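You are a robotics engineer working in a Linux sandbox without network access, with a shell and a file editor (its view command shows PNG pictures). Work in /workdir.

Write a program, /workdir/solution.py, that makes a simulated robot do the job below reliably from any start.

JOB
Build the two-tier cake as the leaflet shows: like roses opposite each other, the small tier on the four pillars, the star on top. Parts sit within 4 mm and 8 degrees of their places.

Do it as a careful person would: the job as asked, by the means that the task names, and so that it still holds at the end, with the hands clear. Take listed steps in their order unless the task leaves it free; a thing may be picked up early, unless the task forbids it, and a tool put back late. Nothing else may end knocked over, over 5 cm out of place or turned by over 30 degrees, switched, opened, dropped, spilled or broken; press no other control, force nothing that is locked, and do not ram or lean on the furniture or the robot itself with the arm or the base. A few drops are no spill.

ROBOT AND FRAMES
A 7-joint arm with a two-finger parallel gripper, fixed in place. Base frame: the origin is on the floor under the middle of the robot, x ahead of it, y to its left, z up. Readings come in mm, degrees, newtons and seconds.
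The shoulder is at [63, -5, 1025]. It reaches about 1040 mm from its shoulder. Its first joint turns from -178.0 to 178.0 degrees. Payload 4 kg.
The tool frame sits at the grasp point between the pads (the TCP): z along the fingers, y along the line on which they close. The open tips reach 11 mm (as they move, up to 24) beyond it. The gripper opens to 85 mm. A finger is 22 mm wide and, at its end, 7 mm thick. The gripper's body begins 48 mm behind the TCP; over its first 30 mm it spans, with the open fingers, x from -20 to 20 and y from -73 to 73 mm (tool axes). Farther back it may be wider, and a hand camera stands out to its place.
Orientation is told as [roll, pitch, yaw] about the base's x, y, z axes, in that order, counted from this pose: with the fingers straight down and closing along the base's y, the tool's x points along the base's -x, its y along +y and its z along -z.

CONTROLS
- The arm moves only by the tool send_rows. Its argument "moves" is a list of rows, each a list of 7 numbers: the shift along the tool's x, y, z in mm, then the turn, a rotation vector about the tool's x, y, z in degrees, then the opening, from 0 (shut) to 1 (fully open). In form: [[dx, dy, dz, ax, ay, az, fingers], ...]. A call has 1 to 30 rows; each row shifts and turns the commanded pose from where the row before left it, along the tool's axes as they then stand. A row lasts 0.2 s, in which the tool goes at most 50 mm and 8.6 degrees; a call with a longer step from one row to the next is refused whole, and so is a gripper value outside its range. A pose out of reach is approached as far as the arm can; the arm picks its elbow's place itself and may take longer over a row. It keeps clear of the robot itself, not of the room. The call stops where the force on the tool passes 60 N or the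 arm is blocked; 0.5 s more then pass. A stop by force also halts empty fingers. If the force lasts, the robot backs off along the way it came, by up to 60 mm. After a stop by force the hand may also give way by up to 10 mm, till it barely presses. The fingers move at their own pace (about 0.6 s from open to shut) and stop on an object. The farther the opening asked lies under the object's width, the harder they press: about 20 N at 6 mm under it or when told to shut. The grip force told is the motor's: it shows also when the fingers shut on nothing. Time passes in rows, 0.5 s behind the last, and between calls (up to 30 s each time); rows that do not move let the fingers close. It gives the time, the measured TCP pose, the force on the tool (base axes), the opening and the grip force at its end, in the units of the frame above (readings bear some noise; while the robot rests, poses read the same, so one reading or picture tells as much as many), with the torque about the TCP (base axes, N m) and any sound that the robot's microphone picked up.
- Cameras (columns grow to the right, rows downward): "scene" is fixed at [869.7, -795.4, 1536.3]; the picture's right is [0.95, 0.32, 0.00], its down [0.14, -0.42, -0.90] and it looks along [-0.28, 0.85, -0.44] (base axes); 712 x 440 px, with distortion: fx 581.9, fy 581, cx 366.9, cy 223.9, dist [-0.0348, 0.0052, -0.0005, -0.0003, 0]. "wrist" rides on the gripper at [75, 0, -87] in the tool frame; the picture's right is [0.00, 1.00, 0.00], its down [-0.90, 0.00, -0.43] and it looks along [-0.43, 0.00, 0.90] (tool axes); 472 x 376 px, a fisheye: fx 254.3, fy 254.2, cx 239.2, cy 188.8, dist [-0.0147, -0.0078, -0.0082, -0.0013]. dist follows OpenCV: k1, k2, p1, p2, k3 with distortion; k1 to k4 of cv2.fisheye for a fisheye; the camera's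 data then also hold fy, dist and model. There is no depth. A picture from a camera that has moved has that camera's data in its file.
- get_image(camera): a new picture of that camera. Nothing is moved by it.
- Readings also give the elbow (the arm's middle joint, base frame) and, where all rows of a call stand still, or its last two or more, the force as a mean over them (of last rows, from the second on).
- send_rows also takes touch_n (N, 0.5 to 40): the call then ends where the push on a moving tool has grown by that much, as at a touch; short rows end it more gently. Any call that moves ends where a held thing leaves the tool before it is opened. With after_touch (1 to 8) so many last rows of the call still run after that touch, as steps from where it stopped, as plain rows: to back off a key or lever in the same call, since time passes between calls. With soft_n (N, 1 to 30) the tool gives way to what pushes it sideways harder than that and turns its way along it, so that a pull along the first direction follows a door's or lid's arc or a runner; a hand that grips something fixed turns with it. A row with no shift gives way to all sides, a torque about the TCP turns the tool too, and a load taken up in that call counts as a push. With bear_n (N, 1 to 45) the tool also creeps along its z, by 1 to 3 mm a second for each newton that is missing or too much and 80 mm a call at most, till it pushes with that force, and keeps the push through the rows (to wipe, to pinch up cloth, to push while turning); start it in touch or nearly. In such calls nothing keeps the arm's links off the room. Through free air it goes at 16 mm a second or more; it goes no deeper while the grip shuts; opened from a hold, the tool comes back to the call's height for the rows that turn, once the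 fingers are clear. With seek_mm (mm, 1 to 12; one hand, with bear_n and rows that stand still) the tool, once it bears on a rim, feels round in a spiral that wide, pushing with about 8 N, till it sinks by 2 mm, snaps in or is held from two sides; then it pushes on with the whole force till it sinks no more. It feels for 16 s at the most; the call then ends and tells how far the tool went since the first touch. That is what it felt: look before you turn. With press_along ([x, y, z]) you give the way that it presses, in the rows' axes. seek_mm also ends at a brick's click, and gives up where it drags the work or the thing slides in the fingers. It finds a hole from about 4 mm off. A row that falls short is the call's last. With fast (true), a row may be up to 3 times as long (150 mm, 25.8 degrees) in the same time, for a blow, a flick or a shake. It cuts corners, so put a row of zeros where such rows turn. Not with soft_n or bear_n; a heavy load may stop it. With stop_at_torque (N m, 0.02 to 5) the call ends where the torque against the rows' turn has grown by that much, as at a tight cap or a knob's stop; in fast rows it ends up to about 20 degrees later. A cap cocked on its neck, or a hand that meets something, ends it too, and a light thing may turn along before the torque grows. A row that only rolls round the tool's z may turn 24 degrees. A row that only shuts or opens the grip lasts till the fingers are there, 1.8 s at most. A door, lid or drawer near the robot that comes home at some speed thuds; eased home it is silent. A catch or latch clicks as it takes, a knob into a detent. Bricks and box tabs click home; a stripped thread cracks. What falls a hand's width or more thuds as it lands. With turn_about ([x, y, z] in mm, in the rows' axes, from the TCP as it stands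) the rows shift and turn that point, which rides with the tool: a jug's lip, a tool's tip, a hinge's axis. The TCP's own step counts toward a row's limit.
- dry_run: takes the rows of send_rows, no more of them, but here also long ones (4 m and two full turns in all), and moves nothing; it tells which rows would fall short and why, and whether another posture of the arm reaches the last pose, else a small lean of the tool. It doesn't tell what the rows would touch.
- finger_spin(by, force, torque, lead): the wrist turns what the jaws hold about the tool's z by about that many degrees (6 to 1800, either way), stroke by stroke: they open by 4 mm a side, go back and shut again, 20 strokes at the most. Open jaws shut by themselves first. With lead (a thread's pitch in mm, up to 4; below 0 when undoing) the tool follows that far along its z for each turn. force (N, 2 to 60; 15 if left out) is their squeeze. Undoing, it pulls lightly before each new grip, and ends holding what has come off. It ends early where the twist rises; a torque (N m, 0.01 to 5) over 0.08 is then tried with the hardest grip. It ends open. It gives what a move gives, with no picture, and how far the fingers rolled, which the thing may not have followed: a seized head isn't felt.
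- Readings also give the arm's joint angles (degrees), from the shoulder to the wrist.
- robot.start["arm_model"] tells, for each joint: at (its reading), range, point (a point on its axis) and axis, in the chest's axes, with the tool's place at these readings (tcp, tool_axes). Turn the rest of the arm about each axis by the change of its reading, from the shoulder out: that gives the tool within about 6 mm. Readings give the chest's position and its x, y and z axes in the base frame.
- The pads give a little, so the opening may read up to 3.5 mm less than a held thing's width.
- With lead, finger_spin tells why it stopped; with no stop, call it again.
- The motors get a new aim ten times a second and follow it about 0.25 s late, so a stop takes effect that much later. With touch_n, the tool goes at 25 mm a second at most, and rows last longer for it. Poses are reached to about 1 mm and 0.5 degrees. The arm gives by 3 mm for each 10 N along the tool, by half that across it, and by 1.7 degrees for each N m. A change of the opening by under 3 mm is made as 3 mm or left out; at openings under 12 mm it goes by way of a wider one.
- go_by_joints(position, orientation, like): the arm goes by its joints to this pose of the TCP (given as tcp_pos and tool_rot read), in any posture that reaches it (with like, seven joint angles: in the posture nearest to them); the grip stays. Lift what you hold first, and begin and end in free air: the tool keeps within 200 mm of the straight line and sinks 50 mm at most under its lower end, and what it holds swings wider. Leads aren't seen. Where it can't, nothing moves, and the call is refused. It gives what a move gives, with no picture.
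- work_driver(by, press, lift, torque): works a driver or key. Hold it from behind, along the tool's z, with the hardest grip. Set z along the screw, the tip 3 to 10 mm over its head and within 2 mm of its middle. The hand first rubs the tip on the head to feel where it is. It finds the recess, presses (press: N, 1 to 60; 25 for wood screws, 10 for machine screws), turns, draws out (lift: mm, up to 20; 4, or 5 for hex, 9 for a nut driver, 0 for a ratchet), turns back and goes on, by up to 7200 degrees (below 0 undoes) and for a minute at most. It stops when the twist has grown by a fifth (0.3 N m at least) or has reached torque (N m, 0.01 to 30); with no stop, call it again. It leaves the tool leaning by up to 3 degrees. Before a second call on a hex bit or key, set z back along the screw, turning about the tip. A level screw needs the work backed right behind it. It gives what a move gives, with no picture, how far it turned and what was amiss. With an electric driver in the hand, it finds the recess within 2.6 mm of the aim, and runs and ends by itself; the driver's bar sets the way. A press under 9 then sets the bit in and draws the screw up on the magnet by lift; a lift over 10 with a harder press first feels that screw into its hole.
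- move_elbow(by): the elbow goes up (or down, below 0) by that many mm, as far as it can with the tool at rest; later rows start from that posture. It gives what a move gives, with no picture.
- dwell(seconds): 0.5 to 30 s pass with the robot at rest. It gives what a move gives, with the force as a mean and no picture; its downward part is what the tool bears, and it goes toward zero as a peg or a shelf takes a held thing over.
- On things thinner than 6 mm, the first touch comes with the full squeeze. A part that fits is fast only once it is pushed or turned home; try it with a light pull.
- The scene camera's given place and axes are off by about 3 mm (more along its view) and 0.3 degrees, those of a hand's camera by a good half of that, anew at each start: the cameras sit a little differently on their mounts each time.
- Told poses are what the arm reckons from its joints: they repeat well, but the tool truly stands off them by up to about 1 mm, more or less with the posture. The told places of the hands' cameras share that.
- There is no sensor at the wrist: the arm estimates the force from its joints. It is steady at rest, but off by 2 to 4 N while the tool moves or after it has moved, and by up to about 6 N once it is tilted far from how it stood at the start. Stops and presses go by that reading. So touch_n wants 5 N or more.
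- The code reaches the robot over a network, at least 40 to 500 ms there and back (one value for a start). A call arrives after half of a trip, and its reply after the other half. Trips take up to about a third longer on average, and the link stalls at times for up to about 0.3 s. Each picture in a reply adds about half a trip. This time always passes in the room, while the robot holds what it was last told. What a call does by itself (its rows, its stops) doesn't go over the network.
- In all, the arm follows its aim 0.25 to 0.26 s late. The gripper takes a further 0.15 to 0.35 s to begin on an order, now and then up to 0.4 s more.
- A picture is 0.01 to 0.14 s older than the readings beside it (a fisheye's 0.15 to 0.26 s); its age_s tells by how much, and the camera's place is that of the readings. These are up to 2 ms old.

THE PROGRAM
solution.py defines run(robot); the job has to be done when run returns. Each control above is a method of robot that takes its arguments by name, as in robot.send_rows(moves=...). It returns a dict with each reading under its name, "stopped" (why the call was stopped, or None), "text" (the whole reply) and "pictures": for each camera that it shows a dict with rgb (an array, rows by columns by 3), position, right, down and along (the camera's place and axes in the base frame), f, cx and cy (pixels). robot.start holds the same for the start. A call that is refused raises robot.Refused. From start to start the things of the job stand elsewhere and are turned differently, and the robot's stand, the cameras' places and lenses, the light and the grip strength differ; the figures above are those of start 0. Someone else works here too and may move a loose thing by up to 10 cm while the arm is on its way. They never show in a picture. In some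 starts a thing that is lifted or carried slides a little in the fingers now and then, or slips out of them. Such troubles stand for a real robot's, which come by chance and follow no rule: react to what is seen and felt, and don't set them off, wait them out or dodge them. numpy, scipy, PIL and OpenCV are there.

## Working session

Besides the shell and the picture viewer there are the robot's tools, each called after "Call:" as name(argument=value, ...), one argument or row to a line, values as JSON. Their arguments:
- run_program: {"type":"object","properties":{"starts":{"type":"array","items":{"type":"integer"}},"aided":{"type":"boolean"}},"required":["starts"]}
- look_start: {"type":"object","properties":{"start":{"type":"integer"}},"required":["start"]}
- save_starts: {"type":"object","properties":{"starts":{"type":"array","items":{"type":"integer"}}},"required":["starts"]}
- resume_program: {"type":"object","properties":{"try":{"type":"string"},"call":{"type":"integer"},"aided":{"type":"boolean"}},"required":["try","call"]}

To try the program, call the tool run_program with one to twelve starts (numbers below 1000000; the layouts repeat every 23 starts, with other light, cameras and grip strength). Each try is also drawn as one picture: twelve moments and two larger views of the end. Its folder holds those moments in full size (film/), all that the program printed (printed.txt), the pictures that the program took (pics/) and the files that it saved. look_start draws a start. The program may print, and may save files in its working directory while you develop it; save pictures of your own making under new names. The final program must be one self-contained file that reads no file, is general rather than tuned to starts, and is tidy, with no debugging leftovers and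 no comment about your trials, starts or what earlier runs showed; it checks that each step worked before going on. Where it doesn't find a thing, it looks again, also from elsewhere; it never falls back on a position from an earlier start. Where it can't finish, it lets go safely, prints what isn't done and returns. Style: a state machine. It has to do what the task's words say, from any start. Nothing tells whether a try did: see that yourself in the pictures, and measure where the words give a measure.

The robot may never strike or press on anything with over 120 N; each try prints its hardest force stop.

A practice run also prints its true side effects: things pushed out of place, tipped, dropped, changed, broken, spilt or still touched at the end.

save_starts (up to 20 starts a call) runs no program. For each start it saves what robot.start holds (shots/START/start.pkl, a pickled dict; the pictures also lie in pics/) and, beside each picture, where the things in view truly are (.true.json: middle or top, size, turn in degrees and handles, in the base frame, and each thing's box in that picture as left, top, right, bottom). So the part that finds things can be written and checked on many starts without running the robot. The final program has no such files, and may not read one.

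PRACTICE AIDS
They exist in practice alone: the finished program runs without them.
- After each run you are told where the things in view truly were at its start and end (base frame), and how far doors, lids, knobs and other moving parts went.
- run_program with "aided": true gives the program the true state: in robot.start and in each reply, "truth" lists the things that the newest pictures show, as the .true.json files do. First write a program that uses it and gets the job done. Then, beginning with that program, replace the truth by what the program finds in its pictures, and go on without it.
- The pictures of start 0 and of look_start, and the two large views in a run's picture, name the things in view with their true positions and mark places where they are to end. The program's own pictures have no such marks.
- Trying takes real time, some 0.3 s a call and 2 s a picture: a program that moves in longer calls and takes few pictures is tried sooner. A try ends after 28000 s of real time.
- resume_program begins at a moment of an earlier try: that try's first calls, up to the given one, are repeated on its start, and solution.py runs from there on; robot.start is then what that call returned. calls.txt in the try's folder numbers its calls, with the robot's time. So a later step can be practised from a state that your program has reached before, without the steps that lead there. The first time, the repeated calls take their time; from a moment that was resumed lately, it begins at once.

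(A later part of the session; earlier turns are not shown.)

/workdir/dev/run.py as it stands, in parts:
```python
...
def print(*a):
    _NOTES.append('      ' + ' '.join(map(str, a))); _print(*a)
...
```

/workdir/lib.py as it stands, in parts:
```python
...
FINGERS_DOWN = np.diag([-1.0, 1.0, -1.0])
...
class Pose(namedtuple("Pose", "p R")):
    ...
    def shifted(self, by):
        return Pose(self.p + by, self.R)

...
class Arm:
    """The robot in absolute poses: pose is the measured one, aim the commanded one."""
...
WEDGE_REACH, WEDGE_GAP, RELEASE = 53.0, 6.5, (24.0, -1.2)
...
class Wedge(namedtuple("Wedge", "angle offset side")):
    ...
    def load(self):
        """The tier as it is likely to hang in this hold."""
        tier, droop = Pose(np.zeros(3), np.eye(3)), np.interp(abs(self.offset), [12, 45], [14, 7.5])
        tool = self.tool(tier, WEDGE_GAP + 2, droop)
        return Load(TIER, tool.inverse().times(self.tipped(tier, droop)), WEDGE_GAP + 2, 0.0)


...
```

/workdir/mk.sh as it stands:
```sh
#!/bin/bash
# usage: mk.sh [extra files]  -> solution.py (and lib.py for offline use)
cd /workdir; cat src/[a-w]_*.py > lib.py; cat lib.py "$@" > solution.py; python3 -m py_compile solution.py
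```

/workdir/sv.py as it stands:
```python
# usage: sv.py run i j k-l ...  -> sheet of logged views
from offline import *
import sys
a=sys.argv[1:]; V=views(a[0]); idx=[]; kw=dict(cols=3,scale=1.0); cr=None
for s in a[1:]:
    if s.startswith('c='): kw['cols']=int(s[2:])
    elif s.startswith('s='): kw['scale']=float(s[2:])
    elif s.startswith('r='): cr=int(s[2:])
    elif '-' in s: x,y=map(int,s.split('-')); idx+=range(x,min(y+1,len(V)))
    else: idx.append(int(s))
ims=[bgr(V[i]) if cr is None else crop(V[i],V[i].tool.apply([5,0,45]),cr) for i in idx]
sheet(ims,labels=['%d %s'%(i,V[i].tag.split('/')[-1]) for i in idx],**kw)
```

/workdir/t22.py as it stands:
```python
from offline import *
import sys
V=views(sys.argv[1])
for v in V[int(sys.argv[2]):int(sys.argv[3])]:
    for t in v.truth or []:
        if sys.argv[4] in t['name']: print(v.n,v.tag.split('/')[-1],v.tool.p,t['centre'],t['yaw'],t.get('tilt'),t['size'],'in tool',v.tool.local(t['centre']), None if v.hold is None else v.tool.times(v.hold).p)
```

```bash
cd /workdir && cat explib.py | head -60; ls dev; grep -E "^3[6-9][0-9] " runs/035_start7/moves.txt | grep -E "r=\[(8|9)" | cut -c1-150 | head -30; grep -A8 Wedge runs/035_start{6,7,15,17}/notes.txt | grep -E "Wedge|hold \[|side" | cut -c1-170
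```

```text
import numpy as np, cv2, pickle, time
from scipy.spatial.transform import Rotation as Rot
R0=np.diag([-1.,1.,-1.])
UP=np.array([0,0,1.])
U=np.array([1,-1,0])/2**.5; V=np.array([1,1,0])/2**.5
def unit(v): v=np.asarray(v,float); return v/np.linalg.norm(v)
def rpy2R(r): return Rot.from_euler('xyz',r,degrees=True).as_matrix()@R0
def R2rpy(R): return Rot.from_matrix(R@R0).as_euler('xyz',degrees=True)
def frame(z,x):
    z=unit(z); x=unit(np.asarray(x,float)-z*(z@x)); return np.column_stack([x,np.cross(z,x),z])
CAMP=np.array([75,0,-87.]); CAMZ=unit([-.43,0,.9])
class Arm:
    def __init__(s,robot):
        s.r=robot; s.take(robot.start); s.g=min(1.0,s.last['grip_width']/85); s.n=0; s.log=[]
    def take(s,o):
        s.last=o; s.p=np.array(o['tcp_pos'],float); s.R=rpy2R(o['tool_rot']); return o
    def rows(s,p0,Ra,p,R,g,step=45,turn=8):
        rv=Rot.from_matrix(Ra.T@R).as_rotvec(degrees=True)
        n=int(max(1,np.ceil(np.linalg.norm(p-p0)/step),np.ceil(np.linalg.norm(rv)/turn)))
        out=[]
        for i in range(n):
            Ri=Ra@Rot.from_rotvec(rv*i/n,degrees=True).as_matrix()
            out.append([*map(float,Ri.T@(p-p0)/n),*map(float,rv/n),float(g)])
        return out
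    def move(s,p=None,R=None,g=None,step=45,turn=8,**k):
        p=s.p if p is None else np.array(p,float); R=s.R if R is None else R
        if g is not None: s.g=g
        rows=s.rows(s.p,s.R,p,R,s.g,step,turn)
        for i in range(0,len(rows),30):
            o=s.take(s.r.send_rows(moves=rows[i:i+30],**k))
            if o['stopped']: break
        print('move err',np.round(s.p-p,1),round(Rot.from_matrix(s.R.T@R).magnitude()*57.3,2),'F',o['ft_force'],'w',o['grip_width'],o['grip_force'],'j',o['joint angles'],o['stopped'],'t',o['time_s'],list(o.get('pictures',{})))
        return o
    def grip(s,g):
        s.g=g
        o=s.take(s.r.send_rows(moves=[[0,0,0,0,0,0,g]])); print('grip',o['grip_width'],o['grip_force'],o['ft_force'],o['ft_torque']); return o
    def look(s,cam='wrist'):
        o=s.r.get_image(camera=cam); s.log.append((cam,o,s.p.copy(),s.R.copy())); return o
    def view(s,target,along,dist,xhint):
        along=unit(along)
        Rc=frame(along,xhint); R=Rc@frame(CAMZ,[1,0,0]).T
        return np.array(target)-along*dist-R@CAMP,R
    def save(s,name='log.pkl'): pickle.dump(s.log,open(name,'wb'))
hooks.py
run.py
skip.py
survey.py
x0.py
x1.py
x2.py
364 go_by_joints n=0 {'position': [249.75111407162137, 392.9364800051165, 1160.0000000000002], 'like': [8.633282564283432, 23.408527461092067, -14.212
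366 send_rows n=15 {} t=671.5 p=[179.1, 323.1, 924.5] r=[90.0, 0.0, 26.9] F=[1.4, 2.3, 1.2] T=[-0.13, 0.01, 0.28] w=66.5 g=0.0 j=[4.2, 63.1, -7.3, 137
369 send_rows n=13 {'touch_n': 8} t=676.0 p=[160.1, 363.0, 926.3] r=[90.0, 0.0, 26.9] F=[3.0, 0.8, -1.9] T=[0.11, 0.08, 0.21] w=66.5 g=0.0 j=[10.3, 64
370 send_rows n=1 {} t=677.4 p=[160.3, 362.9, 925.8] r=[89.9, 0.0, 26.9] F=[3.0, 0.6, -3.5] T=[0.12, 0.08, 0.23] w=50.4 g=0.8 j=[10.3, 64.0, -11.7, 13
371 send_rows n=3 {} t=678.9 p=[162.4, 361.6, 925.6] r=[89.9, 0.0, 26.9] F=[2.2, 2.1, -1.5] T=[-0.06, 0.1, 0.14] w=50.4 g=0.9 j=[10.0, 63.9, -11.5, 13
372 send_rows n=1 {} t=680.3 p=[162.3, 361.6, 925.4] r=[89.9, 0.0, 26.9] F=[1.8, 1.4, -1.5] T=[-0.06, 0.11, 0.17] w=36.7 g=1.0 j=[10.0, 63.9, -11.5, 1
373 send_rows n=5 {} t=682.2 p=[164.0, 360.0, 920.9] r=[88.9, 1.6, 26.8] F=[3.3, 4.3, -1.1] T=[-0.16, 0.25, 0.52] w=36.7 g=0.3 j=[10.0, 63.6, -10.9, 1
374 send_rows n=1 {} t=683.6 p=[164.0, 359.9, 920.5] r=[88.8, 1.6, 26.8] F=[3.1, 3.1, -0.8] T=[-0.21, 0.25, 0.54] w=24.0 g=0.8 j=[10.0, 63.6, -10.9, 1
375 send_rows n=4 {} t=685.2 p=[164.1, 359.8, 917.7] r=[87.4, 3.1, 26.7] F=[1.0, 1.4, -2.1] T=[-0.02, 0.18, 0.32] w=24.0 g=1.0 j=[10.4, 62.5, -10.5, 1
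376 send_rows n=1 {} t=686.7 p=[164.2, 359.8, 917.5] r=[87.3, 3.1, 26.7] F=[1.1, 1.3, -2.1] T=[-0.03, 0.18, 0.32] w=13.2 g=0.9 j=[10.4, 62.5, -10.5, 1
377 send_rows n=4 {} t=688.3 p=[164.3, 359.9, 915.3] r=[86.0, 5.5, 26.6] F=[0.4, 1.4, -1.4] T=[-0.06, 0.03, 0.09] w=13.2 g=0.4 j=[10.9, 61.4, -10.1, 1
378 send_rows n=1 {} t=689.7 p=[164.6, 359.7, 914.9] r=[86.0, 5.5, 26.6] F=[1.0, 2.2, -1.7] T=[0.0, -0.02, 0.2] w=6.7 g=0.9 j=[10.9, 61.4, -10.1, 139.
379 send_rows n=5 {} t=691.6 p=[164.8, 359.7, 915.9] r=[87.4, 3.2, 26.7] F=[2.3, 2.7, -2.1] T=[0.05, 0.24, 0.48] w=6.7 g=0.9 j=[10.4, 62.8, -10.5, 138
380 send_rows n=6 {} t=693.6 p=[165.5, 360.7, 917.5] r=[89.6, 0.3, 27.3] F=[2.2, 1.4, -0.8] T=[-0.07, 0.26, 0.31] w=8.9 g=5.9 j=[9.9, 64.6, -11.1, 137
381 send_rows n=4 {} t=695.2 p=[165.6, 360.5, 921.3] r=[89.5, 0.3, 27.3] F=[3.6, 2.7, -4.3] T=[-0.14, 0.41, 0.42] w=9.1 g=7.8 j=[9.9, 63.9, -11.2, 137
382 send_rows n=7 {} t=697.5 p=[165.4, 360.7, 944.0] r=[89.9, 0.0, 27.3] F=[0.3, 1.3, -6.2] T=[0.02, 0.4, 0.0] w=6.7 g=10.1 j=[9.6, 59.9, -11.9, 139.2
384 send_rows n=30 {} t=705.0 p=[377.4, 206.5, 1032.0] r=[89.9, -0.1, 34.9] F=[2.2, 3.9, -1.8] T=[-0.53, 0.06, 0.39] w=6.7 g=10.4 j=[-13.8, 51.3, -13.
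385 send_rows n=3 {} t=706.4 p=[378.3, 207.7, 1020.0] r=[90.2, -0.1, 33.9] F=[1.2, 2.7, -3.9] T=[-0.39, 0.35, 0.31] w=6.7 g=9.8 j=[-13.9, 52.5, -12.8,
387 send_rows n=3 {} t=708.6 p=[379.1, 206.0, 1018.5] r=[90.1, -0.1, 33.9] F=[1.4, 2.9, -4.4] T=[-0.17, 0.33, 0.26] w=6.7 g=10.1 j=[-14.0, 52.8, -12.7
389 send_rows n=2 {} t=710.6 p=[379.2, 206.2, 1017.8] r=[90.1, -0.1, 33.9] F=[1.7, 3.4, -3.7] T=[-0.26, 0.25, 0.36] w=6.7 g=9.5 j=[-14.0, 52.8, -12.7,
390 send_rows n=13 {} t=714.1 p=[379.6, 206.3, 1000.8] r=[90.1, -0.1, 33.9] F=[1.6, 1.8, -3.4] T=[-0.42, 0.04, 0.25] w=6.7 g=10.3 j=[-13.8, 54.8, -12.
391 send_rows n=6 {} t=716.1 p=[379.0, 205.4, 994.5] r=[90.2, -0.1, 33.9] F=[2.3, 3.1, -3.8] T=[-0.36, 0.02, 0.6] w=6.5 g=9.0 j=[-13.8, 55.6, -12.2, 9
392 send_rows n=1 {} t=717.4 p=[379.0, 205.5, 994.4] r=[90.1, -0.1, 33.9] F=[2.4, 2.9, -1.5] T=[-0.19, -0.04, 0.46] w=14.4 g=0.6 j=[-13.7, 55.5, -12.2
393 send_rows n=3 {} t=718.8 p=[379.0, 205.5, 993.1] r=[90.1, -0.1, 33.9] F=[3.1, 2.6, -1.8] T=[-0.25, -0.03, 0.48] w=14.4 g=0.5 j=[-13.7, 55.7, -12.1
394 send_rows n=1 {} t=720.2 p=[379.0, 205.5, 992.9] r=[90.0, -0.1, 33.9] F=[3.1, 2.7, -1.9] T=[-0.21, -0.02, 0.48] w=24.5 g=0.7 j=[-13.7, 55.7, -12.1
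395 send_rows n=2 {} t=721.4 p=[379.0, 205.5, 992.8] r=[90.0, -0.1, 33.9] F=[3.1, 2.7, -1.9] T=[-0.21, -0.03, 0.46] w=24.5 g=1.2 j=[-13.7, 55.7, -12.1
397 send_rows n=2 {} t=723.2 p=[379.1, 205.6, 990.5] r=[90.1, -0.1, 33.9] F=[2.2, 2.1, -0.9] T=[-0.07, 0.03, 0.37] w=24.5 g=0.0 j=[-13.7, 56.0, -12.1,
398 send_rows n=10 {} t=726.0 p=[355.2, 172.2, 990.6] r=[90.1, -0.1, 33.9] F=[2.3, 3.4, -1.9] T=[0.23, 0.41, 0.33] w=24.5 g=0.1 j=[-17.3, 54.6, -10.6,
399 send_rows n=18 {} t=732.0 p=[248.9, 393.0, 1160.7] r=[90.2, 0.2, 27.1] F=[1.7, 2.0, -0.5] T=[0.06, 0.31, 0.1] w=24.5 g=0.0 j=[2.0, 25.0, -22.9, 12
runs/035_start6/notes.txt:      Wedge(angle=np.float64(318.0), offset=-27, side=1) False -41
runs/035_start6/notes.txt-      side [ 0.4 -0.4  0.1] 0.58
runs/035_start6/notes.txt-      hold [254.  513.  947.3] 17.2 0.59 9.2 10.0
runs/035_start6/notes.txt-small tier/lift_tier c326 v74-76 cpu1 t547.4 hold [ 26.5 -21.1  74.9] ax [0.07, 0.96, 0.29] w 10.0
runs/035_start6/notes.txt-      hold [ 454.   385.9 1032.2] 17.3 0.51 9.8 10.0
runs/035_start6/notes.txt-      hold [ 453.5  386.8 1044.6] 17.5 0.52 9.9 10.0
runs/035_start7/notes.txt:      Wedge(angle=np.float64(342.0), offset=53, side=1) False -38
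runs/035_start7/notes.txt-      side [0.4 0.5 0.6] 0.56
runs/035_start7/notes.txt-      hold [187.5 438.9 959.1] 7.1 0.56 10.1 6.7
runs/035_start7/notes.txt-small tier/lift_tier c367 v84-86 cpu0 t697.5 hold [-52.8 -10.7  57.2] ax [-0.08, 0.99, 0.1] w 6.7
runs/035_start7/notes.txt-      hold [ 391.1  288.  1035.3] 7.6 0.51 9.8 6.7
runs/035_start7/notes.txt-      hold [ 391.9  285.8 1033.1] 7.6 0.51 10.1 6.7
runs/035_start15/notes.txt:      Wedge(angle=np.float64(222.0), offset=27, side=1) True -32
runs/035_start15/notes.txt-      side [-0.9  1.   1.5] 0.54
runs/035_start15/notes.txt-      hold [156.1 465.  954.2] 12.8 0.61 9.9 8.4
runs/035_start15/notes.txt-small tier/lift_tier c327 v76-78 cpu1 t662.2 hold [-26.8 -16.3  73. ] ax [-0.06, 0.98, 0.21] w 8.4
runs/035_start15/notes.txt-      hold [ 371.3  333.  1036.9] 13.4 0.59 10.0 8.4
runs/035_start15/notes.txt-      hold [ 373.2  333.8 1040.2] 13.6 0.56 9.3 8.4
runs/035_start17/notes.txt:      Wedge(angle=np.float64(276.0), offset=-3, side=-1) False 40
runs/035_start17/notes.txt:      Wedge(angle=np.float64(276.0), offset=-3, side=1) False 40
runs/035_start17/notes.txt:      Wedge(angle=np.float64(279.0), offset=11, side=-1) False 40
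runs/035_start17/notes.txt:      Wedge(angle=np.float64(279.0), offset=11, side=1) False 40
runs/035_start17/notes.txt:      Wedge(angle=np.float64(330.0), offset=45, side=1) False -50
runs/035_start17/notes.txt-      side [-0.   0.2  0.6] 0.53
runs/035_start17/notes.txt-      hold [187.7 582.4 950.2] 13.9 0.54 9.6 9.1
runs/035_start17/notes.txt-small tier/lift_tier c403 v88-90 cpu1 t726.7 hold [-44.4 -18.7  64.9] ax [-0.12, 0.97, 0.21] w 9.1
runs/035_start17/notes.txt-      hold [ 384.6  449.7 1026.4] 13.5 0.39 4.5 7.7
runs/035_start17/notes.txt-      hold [ 385.3  449.  1028.2] 21.3 0.42 9.3 9.1
```

```bash
cd /workdir && printf 'def run(robot):\n    print(list(robot.start))\n' > solution.py
```

```text
(no output)
```

Call:
resume_program(
  try="035_start13",
  call=353,
  aided=true,
)

```text
start 13: the program ran to its end; ended at 577 s after 0 calls; force stops 1, the hardest at 60 N; side effects: tc upper is still touched; picture: runs/036_start13/film.png
truly, at the start (base frame, mm): large cake tier middle [383.0, 329.0, 891.0], turned 142.0 degrees; small cake tier middle [185.0, 503.0, 921.0], turned -45.0 degrees; cake pillar middle [488.0, 201.0, 920.0], turned -45.0 degrees; pink sugar rose middle [634.0, 249.0, 863.0], turned 108.0 degrees; cake pillar middle [525.0, 164.0, 920.0], turned -45.0 degrees; pink sugar rose middle [549.0, 205.0, 863.0], turned -109.0 degrees; cake pillar middle [611.0, 80.0, 920.0], turned -45.0 degrees; yellow sugar rose middle [459.0, 85.0, 863.0], turned -146.0 degrees; cake pillar middle [646.0, 42.0, 920.0], turned -45.0 degrees; yellow sugar rose middle [588.0, 16.0, 880.0], turned -45.0 degrees; star topper middle [567.0, 120.0, 904.0], turned -45.0 degrees
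truly, at the end (base frame, mm): large cake tier middle [383.0, 329.0, 891.0], turned 142.0 degrees; small cake tier middle [189.0, 511.0, 954.0], turned -44.0 degrees; cake pillar middle [376.0, 394.0, 927.0], turned -12.0 degrees; pink sugar rose middle [334.0, 267.0, 926.0], turned 17.0 degrees; cake pillar middle [449.0, 337.0, 927.0], turned -26.0 degrees; pink sugar rose middle [431.0, 389.0, 926.0], turned 23.0 degrees; cake pillar middle [317.0, 321.0, 927.0], turned 50.0 degrees; yellow sugar rose middle [322.0, 377.0, 926.0], turned -53.0 degrees; cake pillar middle [390.0, 263.0, 927.0], turned -31.0 degrees; yellow sugar rose middle [445.0, 280.0, 926.0], turned -3.0 degrees; star topper middle [567.0, 120.0, 904.0], turned -45.0 degrees; thumb nut middle [-32.0, 598.0, 745.0], turned 45.0 degrees; stamp frame middle [-46.0, 711.0, 755.0], turned 45.0 degrees
['stopped', 'text', 'time_s', 'tcp_pos', 'tool_rot', 'ft_force', 'ft_torque', 'grip_width', 'grip_force', 'joint angles', 'elbow', "joints allow a turn about the tool's z of", 'chest position', 'chest axes', 'stops so far', 'truth', 'pictures', 'arm_model']
```

Call:
resume_program(
  try="035_start13",
  call=362,
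)

```text
start 13: the program ran to its end; ended at 596 s after 0 calls; force stops 0; side effects: tc upper broken; tc upper is still touched; picture: runs/037_start13/film.png
truly, at the start (base frame, mm): large cake tier middle [383.0, 329.0, 891.0], turned 142.0 degrees; small cake tier middle [185.0, 503.0, 921.0], turned -45.0 degrees; cake pillar middle [488.0, 201.0, 920.0], turned -45.0 degrees; pink sugar rose middle [634.0, 249.0, 863.0], turned 108.0 degrees; cake pillar middle [525.0, 164.0, 920.0], turned -45.0 degrees; pink sugar rose middle [549.0, 205.0, 863.0], turned -109.0 degrees; cake pillar middle [611.0, 80.0, 920.0], turned -45.0 degrees; yellow sugar rose middle [459.0, 85.0, 863.0], turned -146.0 degrees; cake pillar middle [646.0, 42.0, 920.0], turned -45.0 degrees; yellow sugar rose middle [588.0, 16.0, 880.0], turned -45.0 degrees; star topper middle [567.0, 120.0, 904.0], turned -45.0 degrees
truly, at the end (base frame, mm): large cake tier middle [383.0, 329.0, 891.0], turned 142.0 degrees; small cake tier middle [385.0, 333.0, 1013.0], turned -38.0 degrees; cake pillar middle [375.0, 395.0, 927.0], turned -12.0 degrees; pink sugar rose middle [334.0, 267.0, 926.0], turned 17.0 degrees; cake pillar middle [449.0, 337.0, 927.0], turned -26.0 degrees; cake pillar middle [317.0, 321.0, 927.0], turned 50.0 degrees; yellow sugar rose middle [322.0, 377.0, 926.0], turned -53.0 degrees; cake pillar middle [390.0, 263.0, 927.0], turned -31.0 degrees; yellow sugar rose middle [445.0, 280.0, 926.0], turned -3.0 degrees; cake leaflet middle [627.0, 512.0, 983.0], turned -44.0 degrees; fountain auger middle [663.0, -45.0, 928.0], turned -45.0 degrees; fountain column middle [726.0, 19.0, 930.0], turned -45.0 degrees
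['stopped', 'text', 'time_s', 'tcp_pos', 'tool_rot', 'ft_force', 'ft_torque', 'grip_width', 'grip_force', 'joint angles', 'elbow', "joints allow a turn about the tool's z of", 'chest position', 'chest axes', 'stops so far', 'stopped in row 8', 'pictures', 'arm_model']
```

```bash
cd /workdir; python3 t22.py 035_start13 81 88 small; python3 sv.py 035_start13 81-85 c=3 s=0.9; python3 - <<'E'
import pickle
print(pickle.load(open('/workdir/runs/035_start13/job.pkl','rb')))
E
```

```text
81 lift_tier [174.4 393.8 924.3] [185.0, 503.0, 921.0] -45.0 0 [164.0, 164.0, 52.0] in tool [-54.7  -2.9  95.1] None
82 lift_tier [162.4 431.7 943.1] [189.0, 511.0, 954.0] -44.0 11 [164.0, 164.0, 52.0] in tool [-56.8  10.9  61.4] [187.  505.3 932. ]
83 set_tier [ 367.7  253.6 1019.4] [385.0, 336.0, 1030.0] -37.0 11 [164.0, 164.0, 52.0] in tool [-57.2  10.9  61.7] [ 384.5  329.  1003.8]
84 set_tier [ 367.8  254.3 1026.6] [385.0, 337.0, 1037.0] -37.0 11 [164.0, 164.0, 52.0] in tool [-57.3  10.7  62. ] [ 384.6  329.7 1010.6]
85 set_tier [365.9 250.7 991.6] [383.0, 329.0, 1006.0] -38.0 0 [164.0, 164.0, 52.0] in tool [-54.9  14.6  58.3] [383.5 327.2 976. ]
86 look_from [ 338.4  317.9 1122. ] [383.0, 329.0, 1006.0] -38.0 0 [164.0, 164.0, 52.0] in tool [ 39.6  -7.5 118.1] None
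87 look_from [ 307.3  296.8 1091.7] [383.0, 329.0, 1006.0] -38.0 0 [164.0, 164.0, 52.0] in tool [ 26.    5.8 115.8] None
{'cake': (array([383.11554903, 329.01692836, 931.78949333]), array([[ 0.78737778,  0.61647078,  0.        ],
       [-0.61647078,  0.78737778,  0.        ],
       [ 0.        ,  0.        ,  1.        ]])), 'bench': (array([567.40782336, 122.49371229, 849.78949333]), array([[ 0.71086484,  0.70332865,  0.        ],
       [-0.70332865,  0.71086484,  0.        ],
       [ 0.        ,  0.        ,  1.        ]])), 'tier': (array([382.88493084, 328.97241984, 979.88367873]), array([[ 7.87352684e-01,  6.16501802e-01,  1.13047106e-03],
       [-6.16502251e-01,  7.87353142e-01,  6.28707382e-05],
       [-8.51320016e-04, -7.46439396e-04,  9.99999359e-01]])), 'mount': array([ 1.08149709,  0.87859913, -0.56142559, -0.16253766,  0.28029536,
       -0.05818807])}
```

View /workdir/v/a.png

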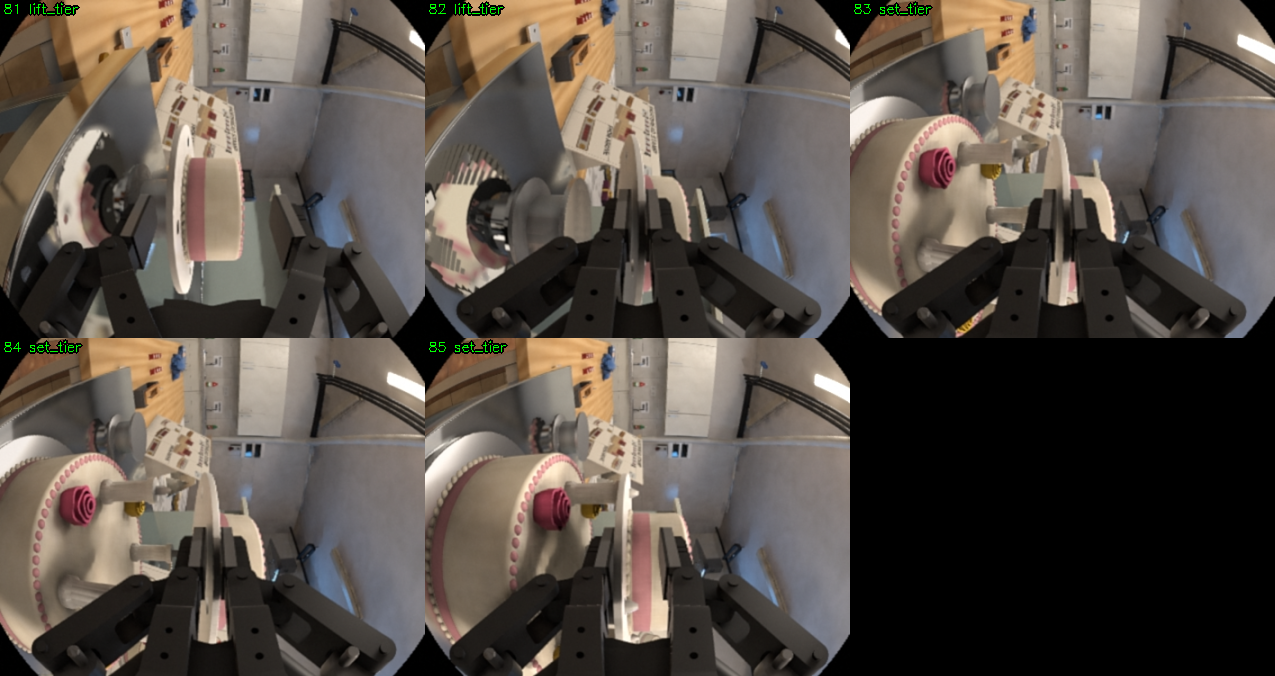

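Call:
resume_program(
  try="035_start13",
  call=361,
)

```text
start 13: the program ran to its end; ended at 593 s after 0 calls; force stops 0; side effects: tc upper is still touched; picture: runs/038_start13/film.png
truly, at the start (base frame, mm): large cake tier middle [383.0, 329.0, 891.0], turned 142.0 degrees; small cake tier middle [185.0, 503.0, 921.0], turned -45.0 degrees; cake pillar middle [488.0, 201.0, 920.0], turned -45.0 degrees; pink sugar rose middle [634.0, 249.0, 863.0], turned 108.0 degrees; cake pillar middle [525.0, 164.0, 920.0], turned -45.0 degrees; pink sugar rose middle [549.0, 205.0, 863.0], turned -109.0 degrees; cake pillar middle [611.0, 80.0, 920.0], turned -45.0 degrees; yellow sugar rose middle [459.0, 85.0, 863.0], turned -146.0 degrees; cake pillar middle [646.0, 42.0, 920.0], turned -45.0 degrees; yellow sugar rose middle [588.0, 16.0, 880.0], turned -45.0 degrees; star topper middle [567.0, 120.0, 904.0], turned -45.0 degrees
truly, at the end (base frame, mm): large cake tier middle [383.0, 329.0, 891.0], turned 142.0 degrees; small cake tier middle [384.0, 334.0, 1020.0], turned -37.0 degrees; cake pillar middle [376.0, 394.0, 927.0], turned -12.0 degrees; pink sugar rose middle [334.0, 267.0, 926.0], turned 17.0 degrees; cake pillar middle [449.0, 337.0, 927.0], turned -26.0 degrees; cake pillar middle [317.0, 321.0, 927.0], turned 50.0 degrees; yellow sugar rose middle [322.0, 377.0, 926.0], turned -53.0 degrees; cake pillar middle [390.0, 263.0, 927.0], turned -31.0 degrees; yellow sugar rose middle [445.0, 280.0, 926.0], turned -3.0 degrees; star topper middle [567.0, 120.0, 904.0], turned -45.0 degrees; cake leaflet middle [627.0, 512.0, 983.0], turned -44.0 degrees; fountain auger middle [663.0, -45.0, 928.0], turned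 -45.0 degrees; fountain column middle [726.0, 19.0, 930.0], turned -45.0 degrees
['stopped', 'text', 'time_s', 'tcp_pos', 'tool_rot', 'ft_force', 'ft_torque', 'grip_width', 'grip_force', 'joint angles', 'elbow', "joints allow a turn about the tool's z of", 'chest position', 'chest axes', 'stops so far', 'pictures', 'arm_model']
```

```bash
cd /workdir && cat > dev/x3.py <<'E'
def run(robot):
    a=Arm(robot); a.asked=WEDGE_GAP; o=robot.start
    for i in range(8):
        a.aim=a.aim.shifted(np.array([-.05,-.08,-1.35])); o=robot.send_rows(moves=[[*map(float,a.aim.R.T@[-.05,-.08,-1.35]),0,0,0,WEDGE_GAP/85]])
        print(o['tcp_pos'],o['grip_width'],o['grip_force'],o['ft_force'],(o['stopped'] or '')[:30])
E
./mk.sh dev/x3.py
```

```text
(no output)
```

Call:
resume_program(
  try="035_start13",
  call=361,
)

```text
start 13: the program crashed; ended at 593 s after 0 calls; force stops 0; side effects: tc upper is still touched; picture: runs/039_start13/film.png
truly, at the start (base frame, mm): large cake tier middle [383.0, 329.0, 891.0], turned 142.0 degrees; small cake tier middle [185.0, 503.0, 921.0], turned -45.0 degrees; cake pillar middle [488.0, 201.0, 920.0], turned -45.0 degrees; pink sugar rose middle [634.0, 249.0, 863.0], turned 108.0 degrees; cake pillar middle [525.0, 164.0, 920.0], turned -45.0 degrees; pink sugar rose middle [549.0, 205.0, 863.0], turned -109.0 degrees; cake pillar middle [611.0, 80.0, 920.0], turned -45.0 degrees; yellow sugar rose middle [459.0, 85.0, 863.0], turned -146.0 degrees; cake pillar middle [646.0, 42.0, 920.0], turned -45.0 degrees; yellow sugar rose middle [588.0, 16.0, 880.0], turned -45.0 degrees; star topper middle [567.0, 120.0, 904.0], turned -45.0 degrees
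truly, at the end (base frame, mm): large cake tier middle [383.0, 329.0, 891.0], turned 142.0 degrees; small cake tier middle [384.0, 334.0, 1020.0], turned -37.0 degrees; cake pillar middle [376.0, 394.0, 927.0], turned -12.0 degrees; pink sugar rose middle [334.0, 267.0, 926.0], turned 17.0 degrees; cake pillar middle [449.0, 337.0, 927.0], turned -26.0 degrees; cake pillar middle [317.0, 321.0, 927.0], turned 50.0 degrees; yellow sugar rose middle [322.0, 377.0, 926.0], turned -53.0 degrees; cake pillar middle [390.0, 263.0, 927.0], turned -31.0 degrees; yellow sugar rose middle [445.0, 280.0, 926.0], turned -3.0 degrees; star topper middle [567.0, 120.0, 904.0], turned -45.0 degrees; cake leaflet middle [627.0, 512.0, 983.0], turned -44.0 degrees; fountain auger middle [663.0, -45.0, 928.0], turned -45.0 degrees; fountain column middle [726.0, 19.0, 930.0], turned -45.0 degrees
Traceback (most recent call last):
  File "solution.py", line 2267, in run
    a=Arm(robot); a.asked=WEDGE_GAP; o=robot.start
  File "solution.py", line 485, in __init__
    View(robot.start["pictures"]["wrist"], self.pose, self.opening, self.mount).told)
         ~~~~~~~~~~~~~~~~~~~~~~~^^^^^^^^^
KeyError: 'wrist'
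```

```bash
cd /workdir && cat > dev/x3.py <<'E'
def run(robot):
    o=robot.start; R=Rotation.from_euler("xyz",o["tool_rot"],degrees=True).as_matrix()@FINGERS_DOWN
    for i in range(8):
        o=robot.send_rows(moves=[[*map(float,R.T@[-.05,-.08,-1.35]),0,0,0,WEDGE_GAP/85]])
        print(o['tcp_pos'],o['grip_width'],o['grip_force'],o['ft_force'],(o['stopped'] or '')[:30])
E
./mk.sh dev/x3.py
```

```text
(no output)
```

Call:
resume_program(
  try="035_start13",
  call=361,
)

```text
start 13: the program ran to its end; ended at 600 s after 8 calls; force stops 0; side effects: tc upper broken; tc upper is still touched; picture: runs/040_start13/film.png
truly, at the start (base frame, mm): large cake tier middle [383.0, 329.0, 891.0], turned 142.0 degrees; small cake tier middle [185.0, 503.0, 921.0], turned -45.0 degrees; cake pillar middle [488.0, 201.0, 920.0], turned -45.0 degrees; pink sugar rose middle [634.0, 249.0, 863.0], turned 108.0 degrees; cake pillar middle [525.0, 164.0, 920.0], turned -45.0 degrees; pink sugar rose middle [549.0, 205.0, 863.0], turned -109.0 degrees; cake pillar middle [611.0, 80.0, 920.0], turned -45.0 degrees; yellow sugar rose middle [459.0, 85.0, 863.0], turned -146.0 degrees; cake pillar middle [646.0, 42.0, 920.0], turned -45.0 degrees; yellow sugar rose middle [588.0, 16.0, 880.0], turned -45.0 degrees; star topper middle [567.0, 120.0, 904.0], turned -45.0 degrees
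truly, at the end (base frame, mm): large cake tier middle [383.0, 329.0, 891.0], turned 142.0 degrees; small cake tier middle [384.0, 332.0, 1014.0], turned -38.0 degrees; cake pillar middle [376.0, 394.0, 927.0], turned -12.0 degrees; pink sugar rose middle [334.0, 267.0, 926.0], turned 17.0 degrees; cake pillar middle [449.0, 337.0, 927.0], turned -26.0 degrees; cake pillar middle [317.0, 321.0, 927.0], turned 50.0 degrees; yellow sugar rose middle [322.0, 377.0, 926.0], turned -53.0 degrees; cake pillar middle [390.0, 263.0, 927.0], turned -31.0 degrees; yellow sugar rose middle [445.0, 280.0, 926.0], turned -3.0 degrees; cake leaflet middle [627.0, 512.0, 983.0], turned -44.0 degrees; fountain auger middle [663.0, -45.0, 928.0], turned -45.0 degrees; fountain column middle [726.0, 19.0, 930.0], turned -45.0 degrees
[366.3, 252.9, 1008.8] 8.1 9.9 [-2.0, 1.2, -4.1] 
[366.5, 252.7, 1007.8] 8.1 9.8 [-1.9, 0.9, -4.2] 
[366.0, 252.8, 1005.5] 8.1 9.3 [-1.8, 0.4, -4.4] 
[366.0, 252.8, 1005.0] 8.1 9.0 [-1.9, 0.2, -4.2] 
[366.2, 252.8, 1003.5] 7.5 8.2 [-2.9, 0.6, -4.8] 
[365.2, 252.8, 1001.7] 7.5 7.4 [-3.4, 0.3, -5.2] 
[365.3, 252.7, 1000.0] 7.3 6.9 [-2.9, -0.1, -5.1] 
[365.4, 251.7, 999.4] 7.3 6.2 [-2.7, 0.5, -5.1]
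```

```bash
cd /workdir && cat > dev/x3.py <<'E'
def run(robot):
    o=robot.start; R=Rotation.from_euler("xyz",o["tool_rot"],degrees=True).as_matrix()@FINGERS_DOWN
    def go(d,n,g):
        o=robot.send_rows(moves=[[*map(float,R.T@d/n),0,0,0,g/85]]*n)
        print(o['tcp_pos'],o['grip_width'],o['grip_force'],o['ft_force'],(o['stopped'] or '')[:30])
    go(np.zeros(3),1,14)
    for i in range(4): go(np.array([-1.3,-1.7,-15.5])/4,3,14)
    go(np.zeros(3),1,24)
    go(np.array([0,0,-2.5]),2,24)
E
./mk.sh dev/x3.py
```

```text
(no output)
```

Call:
resume_program(
  try="035_start13",
  call=361,
)

```text
start 13: the program ran to its end; ended at 602 s after 7 calls; force stops 0; side effects: tc upper is still touched; picture: runs/041_start13/film.png
truly, at the start (base frame, mm): large cake tier middle [383.0, 329.0, 891.0], turned 142.0 degrees; small cake tier middle [185.0, 503.0, 921.0], turned -45.0 degrees; cake pillar middle [488.0, 201.0, 920.0], turned -45.0 degrees; pink sugar rose middle [634.0, 249.0, 863.0], turned 108.0 degrees; cake pillar middle [525.0, 164.0, 920.0], turned -45.0 degrees; pink sugar rose middle [549.0, 205.0, 863.0], turned -109.0 degrees; cake pillar middle [611.0, 80.0, 920.0], turned -45.0 degrees; yellow sugar rose middle [459.0, 85.0, 863.0], turned -146.0 degrees; cake pillar middle [646.0, 42.0, 920.0], turned -45.0 degrees; yellow sugar rose middle [588.0, 16.0, 880.0], turned -45.0 degrees; star topper middle [567.0, 120.0, 904.0], turned -45.0 degrees
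truly, at the end (base frame, mm): large cake tier middle [383.0, 329.0, 891.0], turned 142.0 degrees; small cake tier middle [382.0, 329.0, 1006.0], turned -38.0 degrees; pink sugar rose middle [334.0, 267.0, 926.0], turned 17.0 degrees; cake pillar middle [449.0, 337.0, 927.0], turned -26.0 degrees; cake pillar middle [317.0, 321.0, 927.0], turned 50.0 degrees; yellow sugar rose middle [322.0, 377.0, 926.0], turned -53.0 degrees; cake pillar middle [390.0, 263.0, 927.0], turned -31.0 degrees; yellow sugar rose middle [445.0, 280.0, 926.0], turned -3.0 degrees; cake leaflet middle [627.0, 512.0, 983.0], turned -44.0 degrees; fountain auger middle [663.0, -45.0, 928.0], turned -45.0 degrees; fountain column middle [726.0, 19.0, 930.0], turned -45.0 degrees
[366.3, 252.9, 1009.8] 14.0 1.0 [-2.0, 1.2, -3.9] 
[365.5, 251.8, 1005.6] 14.0 0.9 [-1.9, 0.6, -3.3] 
[365.5, 252.1, 1002.3] 14.0 0.9 [-2.9, 0.0, -3.3] 
[364.9, 250.6, 997.8] 14.0 1.6 [-3.7, -1.3, -3.7] 
[364.4, 250.5, 994.6] 14.0 0.9 [-3.0, -0.8, -3.3] 
[364.6, 250.8, 994.0] 24.4 1.0 [-1.8, -0.1, -3.5] 
[364.6, 250.9, 992.0] 23.9 0.9 [-1.6, 0.0, -2.1]
```

```bash
cd /workdir && for s in 1 3 6 7 12 13 15 17; do echo == $s; grep -E "rose/(find|pick|lay)|rose:" runs/035_start$s/notes.txt | sed -E 's/^(back|left|right|front) (p|y)[a-z]+ rose/\2/; s/ cpu[0-9]+ t[0-9.]+//; s/^ +[a-z]+ [a-z]+ rose://; s/ +/ /g' | cut -c1-80 | awk '/find/{printf "\n"} {printf "%s | ", $0}' | grep -vE "hold \[(-3.|0.) 0. 1[59].\] ax \[0.[2345][0-9]?, -?0.0, 0.[89][0-9]?\] w 2[56].[0-9] \| $" | cut -c1-250; done
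```

```text
== 1

p/find c30 v10-13 [-36.7 142.1 13.3] tilt 89 | p/pick c40 v13-14 hold [ 0. 0. 17.] ax [-1.0, 0.0, 0.0] w 25.8 | p/lay c47 v14-14  | 
y/find c100 v26-29 [25.7 47.6 13.3] tilt 91 | y/pick c110 v29-30 hold [28. 0. 22.] ax [-1.0, 0.0, 0.0] w 5.3 | y/lay c117 v30-30 hold [28. 0. 22.] ax [-1.0, 0.0, 0.0] w 0.0 |  the arm did not arrive (stopped in row 6: the held thing left the tool; th
y/find c121 v31-38 [40.6 97.6 13.3] tilt 90 | y/pick c143 v38-39 hold [28. 0. 19.] ax [-1.0, 0.0, 0.0] w 0.0 |  the part has left the fingers | 
y/find c154 v40-47 [ 31.9 123.9 13.6] tilt 135 | y/pick c176 v47-48 hold [ 0. 0. 20.] ax [-0.97, 0.0, -0.26] w 25.8 | y/lay c183 v48-48  | 
y/find c188 v48-51 [-108.6 132.4 13.3] tilt 89 | y/pick c198 v51-52 hold [-3. 0. 19.] ax [0.47, -0.0, 0.88] w 25.5 |  the part does not go into its hole | y/lay c212 v54-54  | 
p/find c242 v60-63 [ 73.6 147.7 13.3] tilt 90 | p/pick c252 v63-64 hold [ 0. 0. 17.] ax [-1.0, 0.0, 0.0] w 25.5 | p/lay c259 v64-64  | 
== 3

p/find c30 v10-13 [ 47.9 -96.6 13.3] tilt 73 | p/pick c40 v13-14  |  the fingers shut to 0.0 mm | 
p/find c50 v15-18 [ 51.9 -92.9 13.3] tilt 73 | p/pick c60 v18-19 hold [ 0. 0. 28.] ax [0.0, 1.0, 0.0] w 14.8 | p/lay c67 v19-19  | 
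y/find c96 v25-28 [-80. 115.9 13.3] tilt 89 | y/pick c106 v28-29 hold [ 0. 0. 17.] ax [1.0, 0.0, 0.0] w 26.0 | y/lay c113 v29-29  | 
y/find c118 v29-32 [110.6 134.1 13.3] tilt 88 | y/pick c128 v32-33 hold [-3. 0. 19.] ax [0.59, -0.0, 0.81] w 25.2 |  the part's tip does not show | 
y/find c152 v39-42 [ 35.6 140.2 13.3] tilt 88 | y/pick c162 v42-43 hold [ 0. 0. 17.] ax [-1.0, 0.0, 0.0] w 26.0 | y/lay c169 v43-43  | 
y/find c174 v43-46  |  the part is not where it was | 
y/find c186 v47-54  |  the part is not where it was | 
y/find c210 v55-62 [ 56.6 129.3 13.3] tilt 90 | y/pick c232 v62-63 hold [-3. 0. 19.] ax [0.47, -0.0, 0.88] w 26.0 |  the part does not go into its hole | y/lay c246 v65-65  | 
p/find c275 v71-74 [ 166.1 -104.3 13.3] tilt 89 | p/pick c285 v74-75 hold [ 0. 0. 23.] ax [-1.0, 0.0, 0.0] w 25.2 | p/lay c292 v75-75  | 
== 6

p/find c37 v11-14 [-116.3 154.9 13.3] tilt 89 | p/pick c47 v14-15 hold [ 0. 0. 20.] ax [-1.0, 0.0, 0.0] w 25.7 | p/lay c54 v15-15  | 
y/find c83 v21-24 [-129.3 63.3 13.3] tilt 72 | y/pick c93 v24-25 hold [ 0. 0. 17.] ax [0.97, -0.0, 0.26] w 25.2 | y/lay c103 v25-25  | 
y/find c132 v31-34 [-40.8 133.9 13.3] tilt 89 | y/pick c142 v34-35 hold [ 0. 0. 17.] ax [0.97, -0.0, 0.26] w 26.0 | y/lay c149 v35-35  | 
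p/find c178 v41-44  |  the part is not where it was | 
p/find c190 v45-52 [ 47.2 107.6 13.3] tilt 89 | p/pick c212 v52-53 hold [ 0. 0. 20.] ax [1.0, 0.0, 0.0] w 25.2 | p/lay c219 v53-53  | 
== 7

p/find c34 v10-26 [122.2 35. 13.3] tilt 90 | p/pick c83 v26-27 hold [-21. 0. 29.2] ax [0.97, 0.0, -0.26] w 5.3 | p/lay c90 v27-27  | 
p/find c95 v27-30 [ 2.1 90. 13.3] tilt 88 | p/pick c105 v30-31 hold [-3. 0. 19.] ax [0.59, -0.0, 0.81] w 25.2 |  the part does not go into its hole | 
y/find c126 v35-38 [-107.4 138.7 13.3] tilt 73 | y/pick c136 v38-39 hold [ 0. 0. 17.] ax [-0.97, -0.0, 0.26] w 25.9 | y/lay c143 v39-39  | 
y/find c174 v45-48 [ 64.6 161.2 13.3] tilt 89 | y/pick c184 v48-49 hold [ 0. 0. 17.] ax [1.0, 0.0, 0.0] w 25.9 | y/lay c191 v49-49  | 
p/find c220 v55-58 [144.3 -85.9 13.3] tilt 89 | p/pick c230 v58-59 hold [ 5. 0. 28.] ax [1.0, -0.0, 0.0] w 22.8 | p/lay c237 v59-59  | 
p/find c242 v59-62 [40.7 93.3 13.3] tilt 89 | p/pick c252 v62-63 hold [ 0. 0. 17.] ax [-1.0, 0.0, 0.0] w 25.7 | p/lay c259 v63-63  | 
== 12

p/find c57 v18-21 [-38.6 214.2 13.3] tilt 90 | p/pick c67 v21-22 hold [ 0. 0. 20.] ax [-0.97, 0.0, -0.26] w 25.5 | p/lay c74 v22-22  | 
y/find c103 v28-31 [ 46.1 211.1 13.3] tilt 75 | y/pick c113 v31-32 hold [ 0. 0. 23.] ax [-1.0, 0.0, 0.0] w 25.5 | y/lay c120 v32-32  | 
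y/find c125 v32-35 [-3. 85.7 13.3] tilt 90 | y/pick c135 v35-36 hold [-3. 0. 19.] ax [0.47, -0.0, 0.88] w 25.5 |  the part does not go into its hole | 
y/find c156 v40-43 [ 78.6 -107.6 13.3] tilt 93 | y/pick c166 v43-44 hold [ 0. 0. 19.] ax [-1.0, 0.0, 0.0] w 26.8 | y/lay c173 v44-44  | 
y/find c179 v44-47 [ 2.8 84.6 13.3] tilt 91 | y/pick c189 v47-48 hold [ 0. 0. 20.] ax [0.97, -0.0, 0.26] w 25.2 | y/lay c196 v48-48  | 
p/find c225 v54-57 [146.6 -57.7 13.3] tilt 90 | p/pick c235 v57-58 hold [ 0. 0. 28.] ax [-0.72, -0.0, -0.69] w 22.5 | p/lay c242 v58-58 hold [ 0. 0. 28.] ax [-0.72, -0.0, -0.69] w 22.5 |  there is no place to put the part down | p/lay c245 v59-59 hol
== 13

p/find c37 v11-14 [-84.5 39. 13.3] tilt 90 | p/pick c47 v14-15  |  the fingers shut to 0.0 mm | 
p/find c57 v16-19 [-80.5 38.6 13. ] tilt 130 | p/pick c67 v19-20 hold [-27. 0. 26.2] ax [0.97, 0.0, -0.26] w 5.2 | p/lay c74 v20-20  | 
y/find c103 v26-29 [-64.7 -99.9 13.3] tilt 90 | y/pick c113 v29-30  |  the fingers shut to 0.0 mm | 
y/find c123 v31-34 [-62.4 -94.5 12.4] tilt 134 | y/pick c133 v34-35 hold [28. 0. 22.] ax [-1.0, 0.0, 0.0] w 5.2 | y/lay c141 v35-35  | 
y/find c147 v35-38 [54.5 94.2 13.3] tilt 89 | y/pick c157 v38-39 hold [-3. 0. 19.] ax [0.47, -0.0, 0.88] w 25.2 |  the part does not go into its hole | 
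y/find c178 v43-46 [ 89.1 -60.5 45. ] tilt 0 | y/pick c188 v46-47 hold [ 0. 0. 19.] ax [0.34, -0.0, 0.94] w 25.5 | 
p/find c202 v49-52 [-35.1 150.9 13.3] tilt 90 | p/pick c212 v52-53  |  the part has moved | 
p/find c218 v54-57 [-31.4 91.4 13.3] tilt 91 |  the part is not where it was | 
== 15

p/find c30 v10-13 [-43.3 -99.5 13.3] tilt 89 | p/pick c40 v13-14 hold [ 0. 0. 28.] ax [0.0, -1.0, -0.0] w 18.8 | p/lay c47 v14-14  | 
p/find c52 v14-17 [ 55. 173.4 13.3] tilt 89 | p/pick c62 v17-18 hold [-3. 0. 19.] ax [0.47, -0.0, 0.88] w 25.2 |  the part does not go into its hole | 
y/find c83 v22-25 [-68.6 118.8 13.3] tilt 72 | y/pick c93 v25-26 hold [ 0. 0. 17.] ax [-0.97, -0.0, 0.26] w 25.6 | y/lay c100 v26-26  | 
y/find c131 v33-36 [-23.9 176.1 13.3] tilt 89 | y/pick c141 v36-37 hold [ 0. 0. 17.] ax [-1.0, 0.0, 0.0] w 25.6 | y/lay c148 v37-37  | 
p/find c180 v44-47 [147.6 213.5 13.3] tilt 71 | p/pick c190 v47-48 hold [ 0. 0. 20.] ax [-0.97, -0.0, 0.26] w 25.6 | p/lay c197 v48-48  | 
== 17

p/find c33 v11-14 [-116. 42.5 13.3] tilt 88 | p/pick c43 v14-15 hold [-34. 0. 19.] ax [1.0, 0.0, 0.0] w 5.2 | p/lay c50 v15-15  | 
p/find c55 v15-18 [-111.6 128.8 13.3] tilt 90 | p/pick c65 v18-19 hold [ 0. 0. 20.] ax [0.97, -0.0, 0.26] w 25.5 | p/lay c72 v19-19 hold [ 0. 0. 20.] ax [0.97, -0.0, 0.26] w 0.0 |  the arm did not arrive (stopped in row 22: the held thing left the to
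y/find c112 v30-33 [-4. 79.4 13.3] tilt 74 | y/pick c122 v33-34 hold [ 0. 0. 20.] ax [-0.97, -0.0, 0.26] w 25.9 | y/lay c129 v34-34  | 
y/find c158 v40-43 [-51.3 210.4 13.3] tilt 91 | y/pick c168 v43-44  |  the part has moved | 
y/find c174 v45-48 [-12.6 173.6 13.3] tilt 75 |  the part is not where it was | 
y/find c186 v49-52 [-12.3 173.2 13.3] tilt 76 | y/pick c196 v52-53 hold [ 0. 0. 20.] ax [-0.97, -0.0, 0.26] w 25.5 | y/lay c203 v53-53  | 
p/find c232 v59-62 [77.7 77. 13.3] tilt 89 | p/pick c242 v62-63 hold [ 0. 0. 17.] ax [-1.0, 0.0, 0.0] w 25.9 | p/lay c249 v63-63  | 
```

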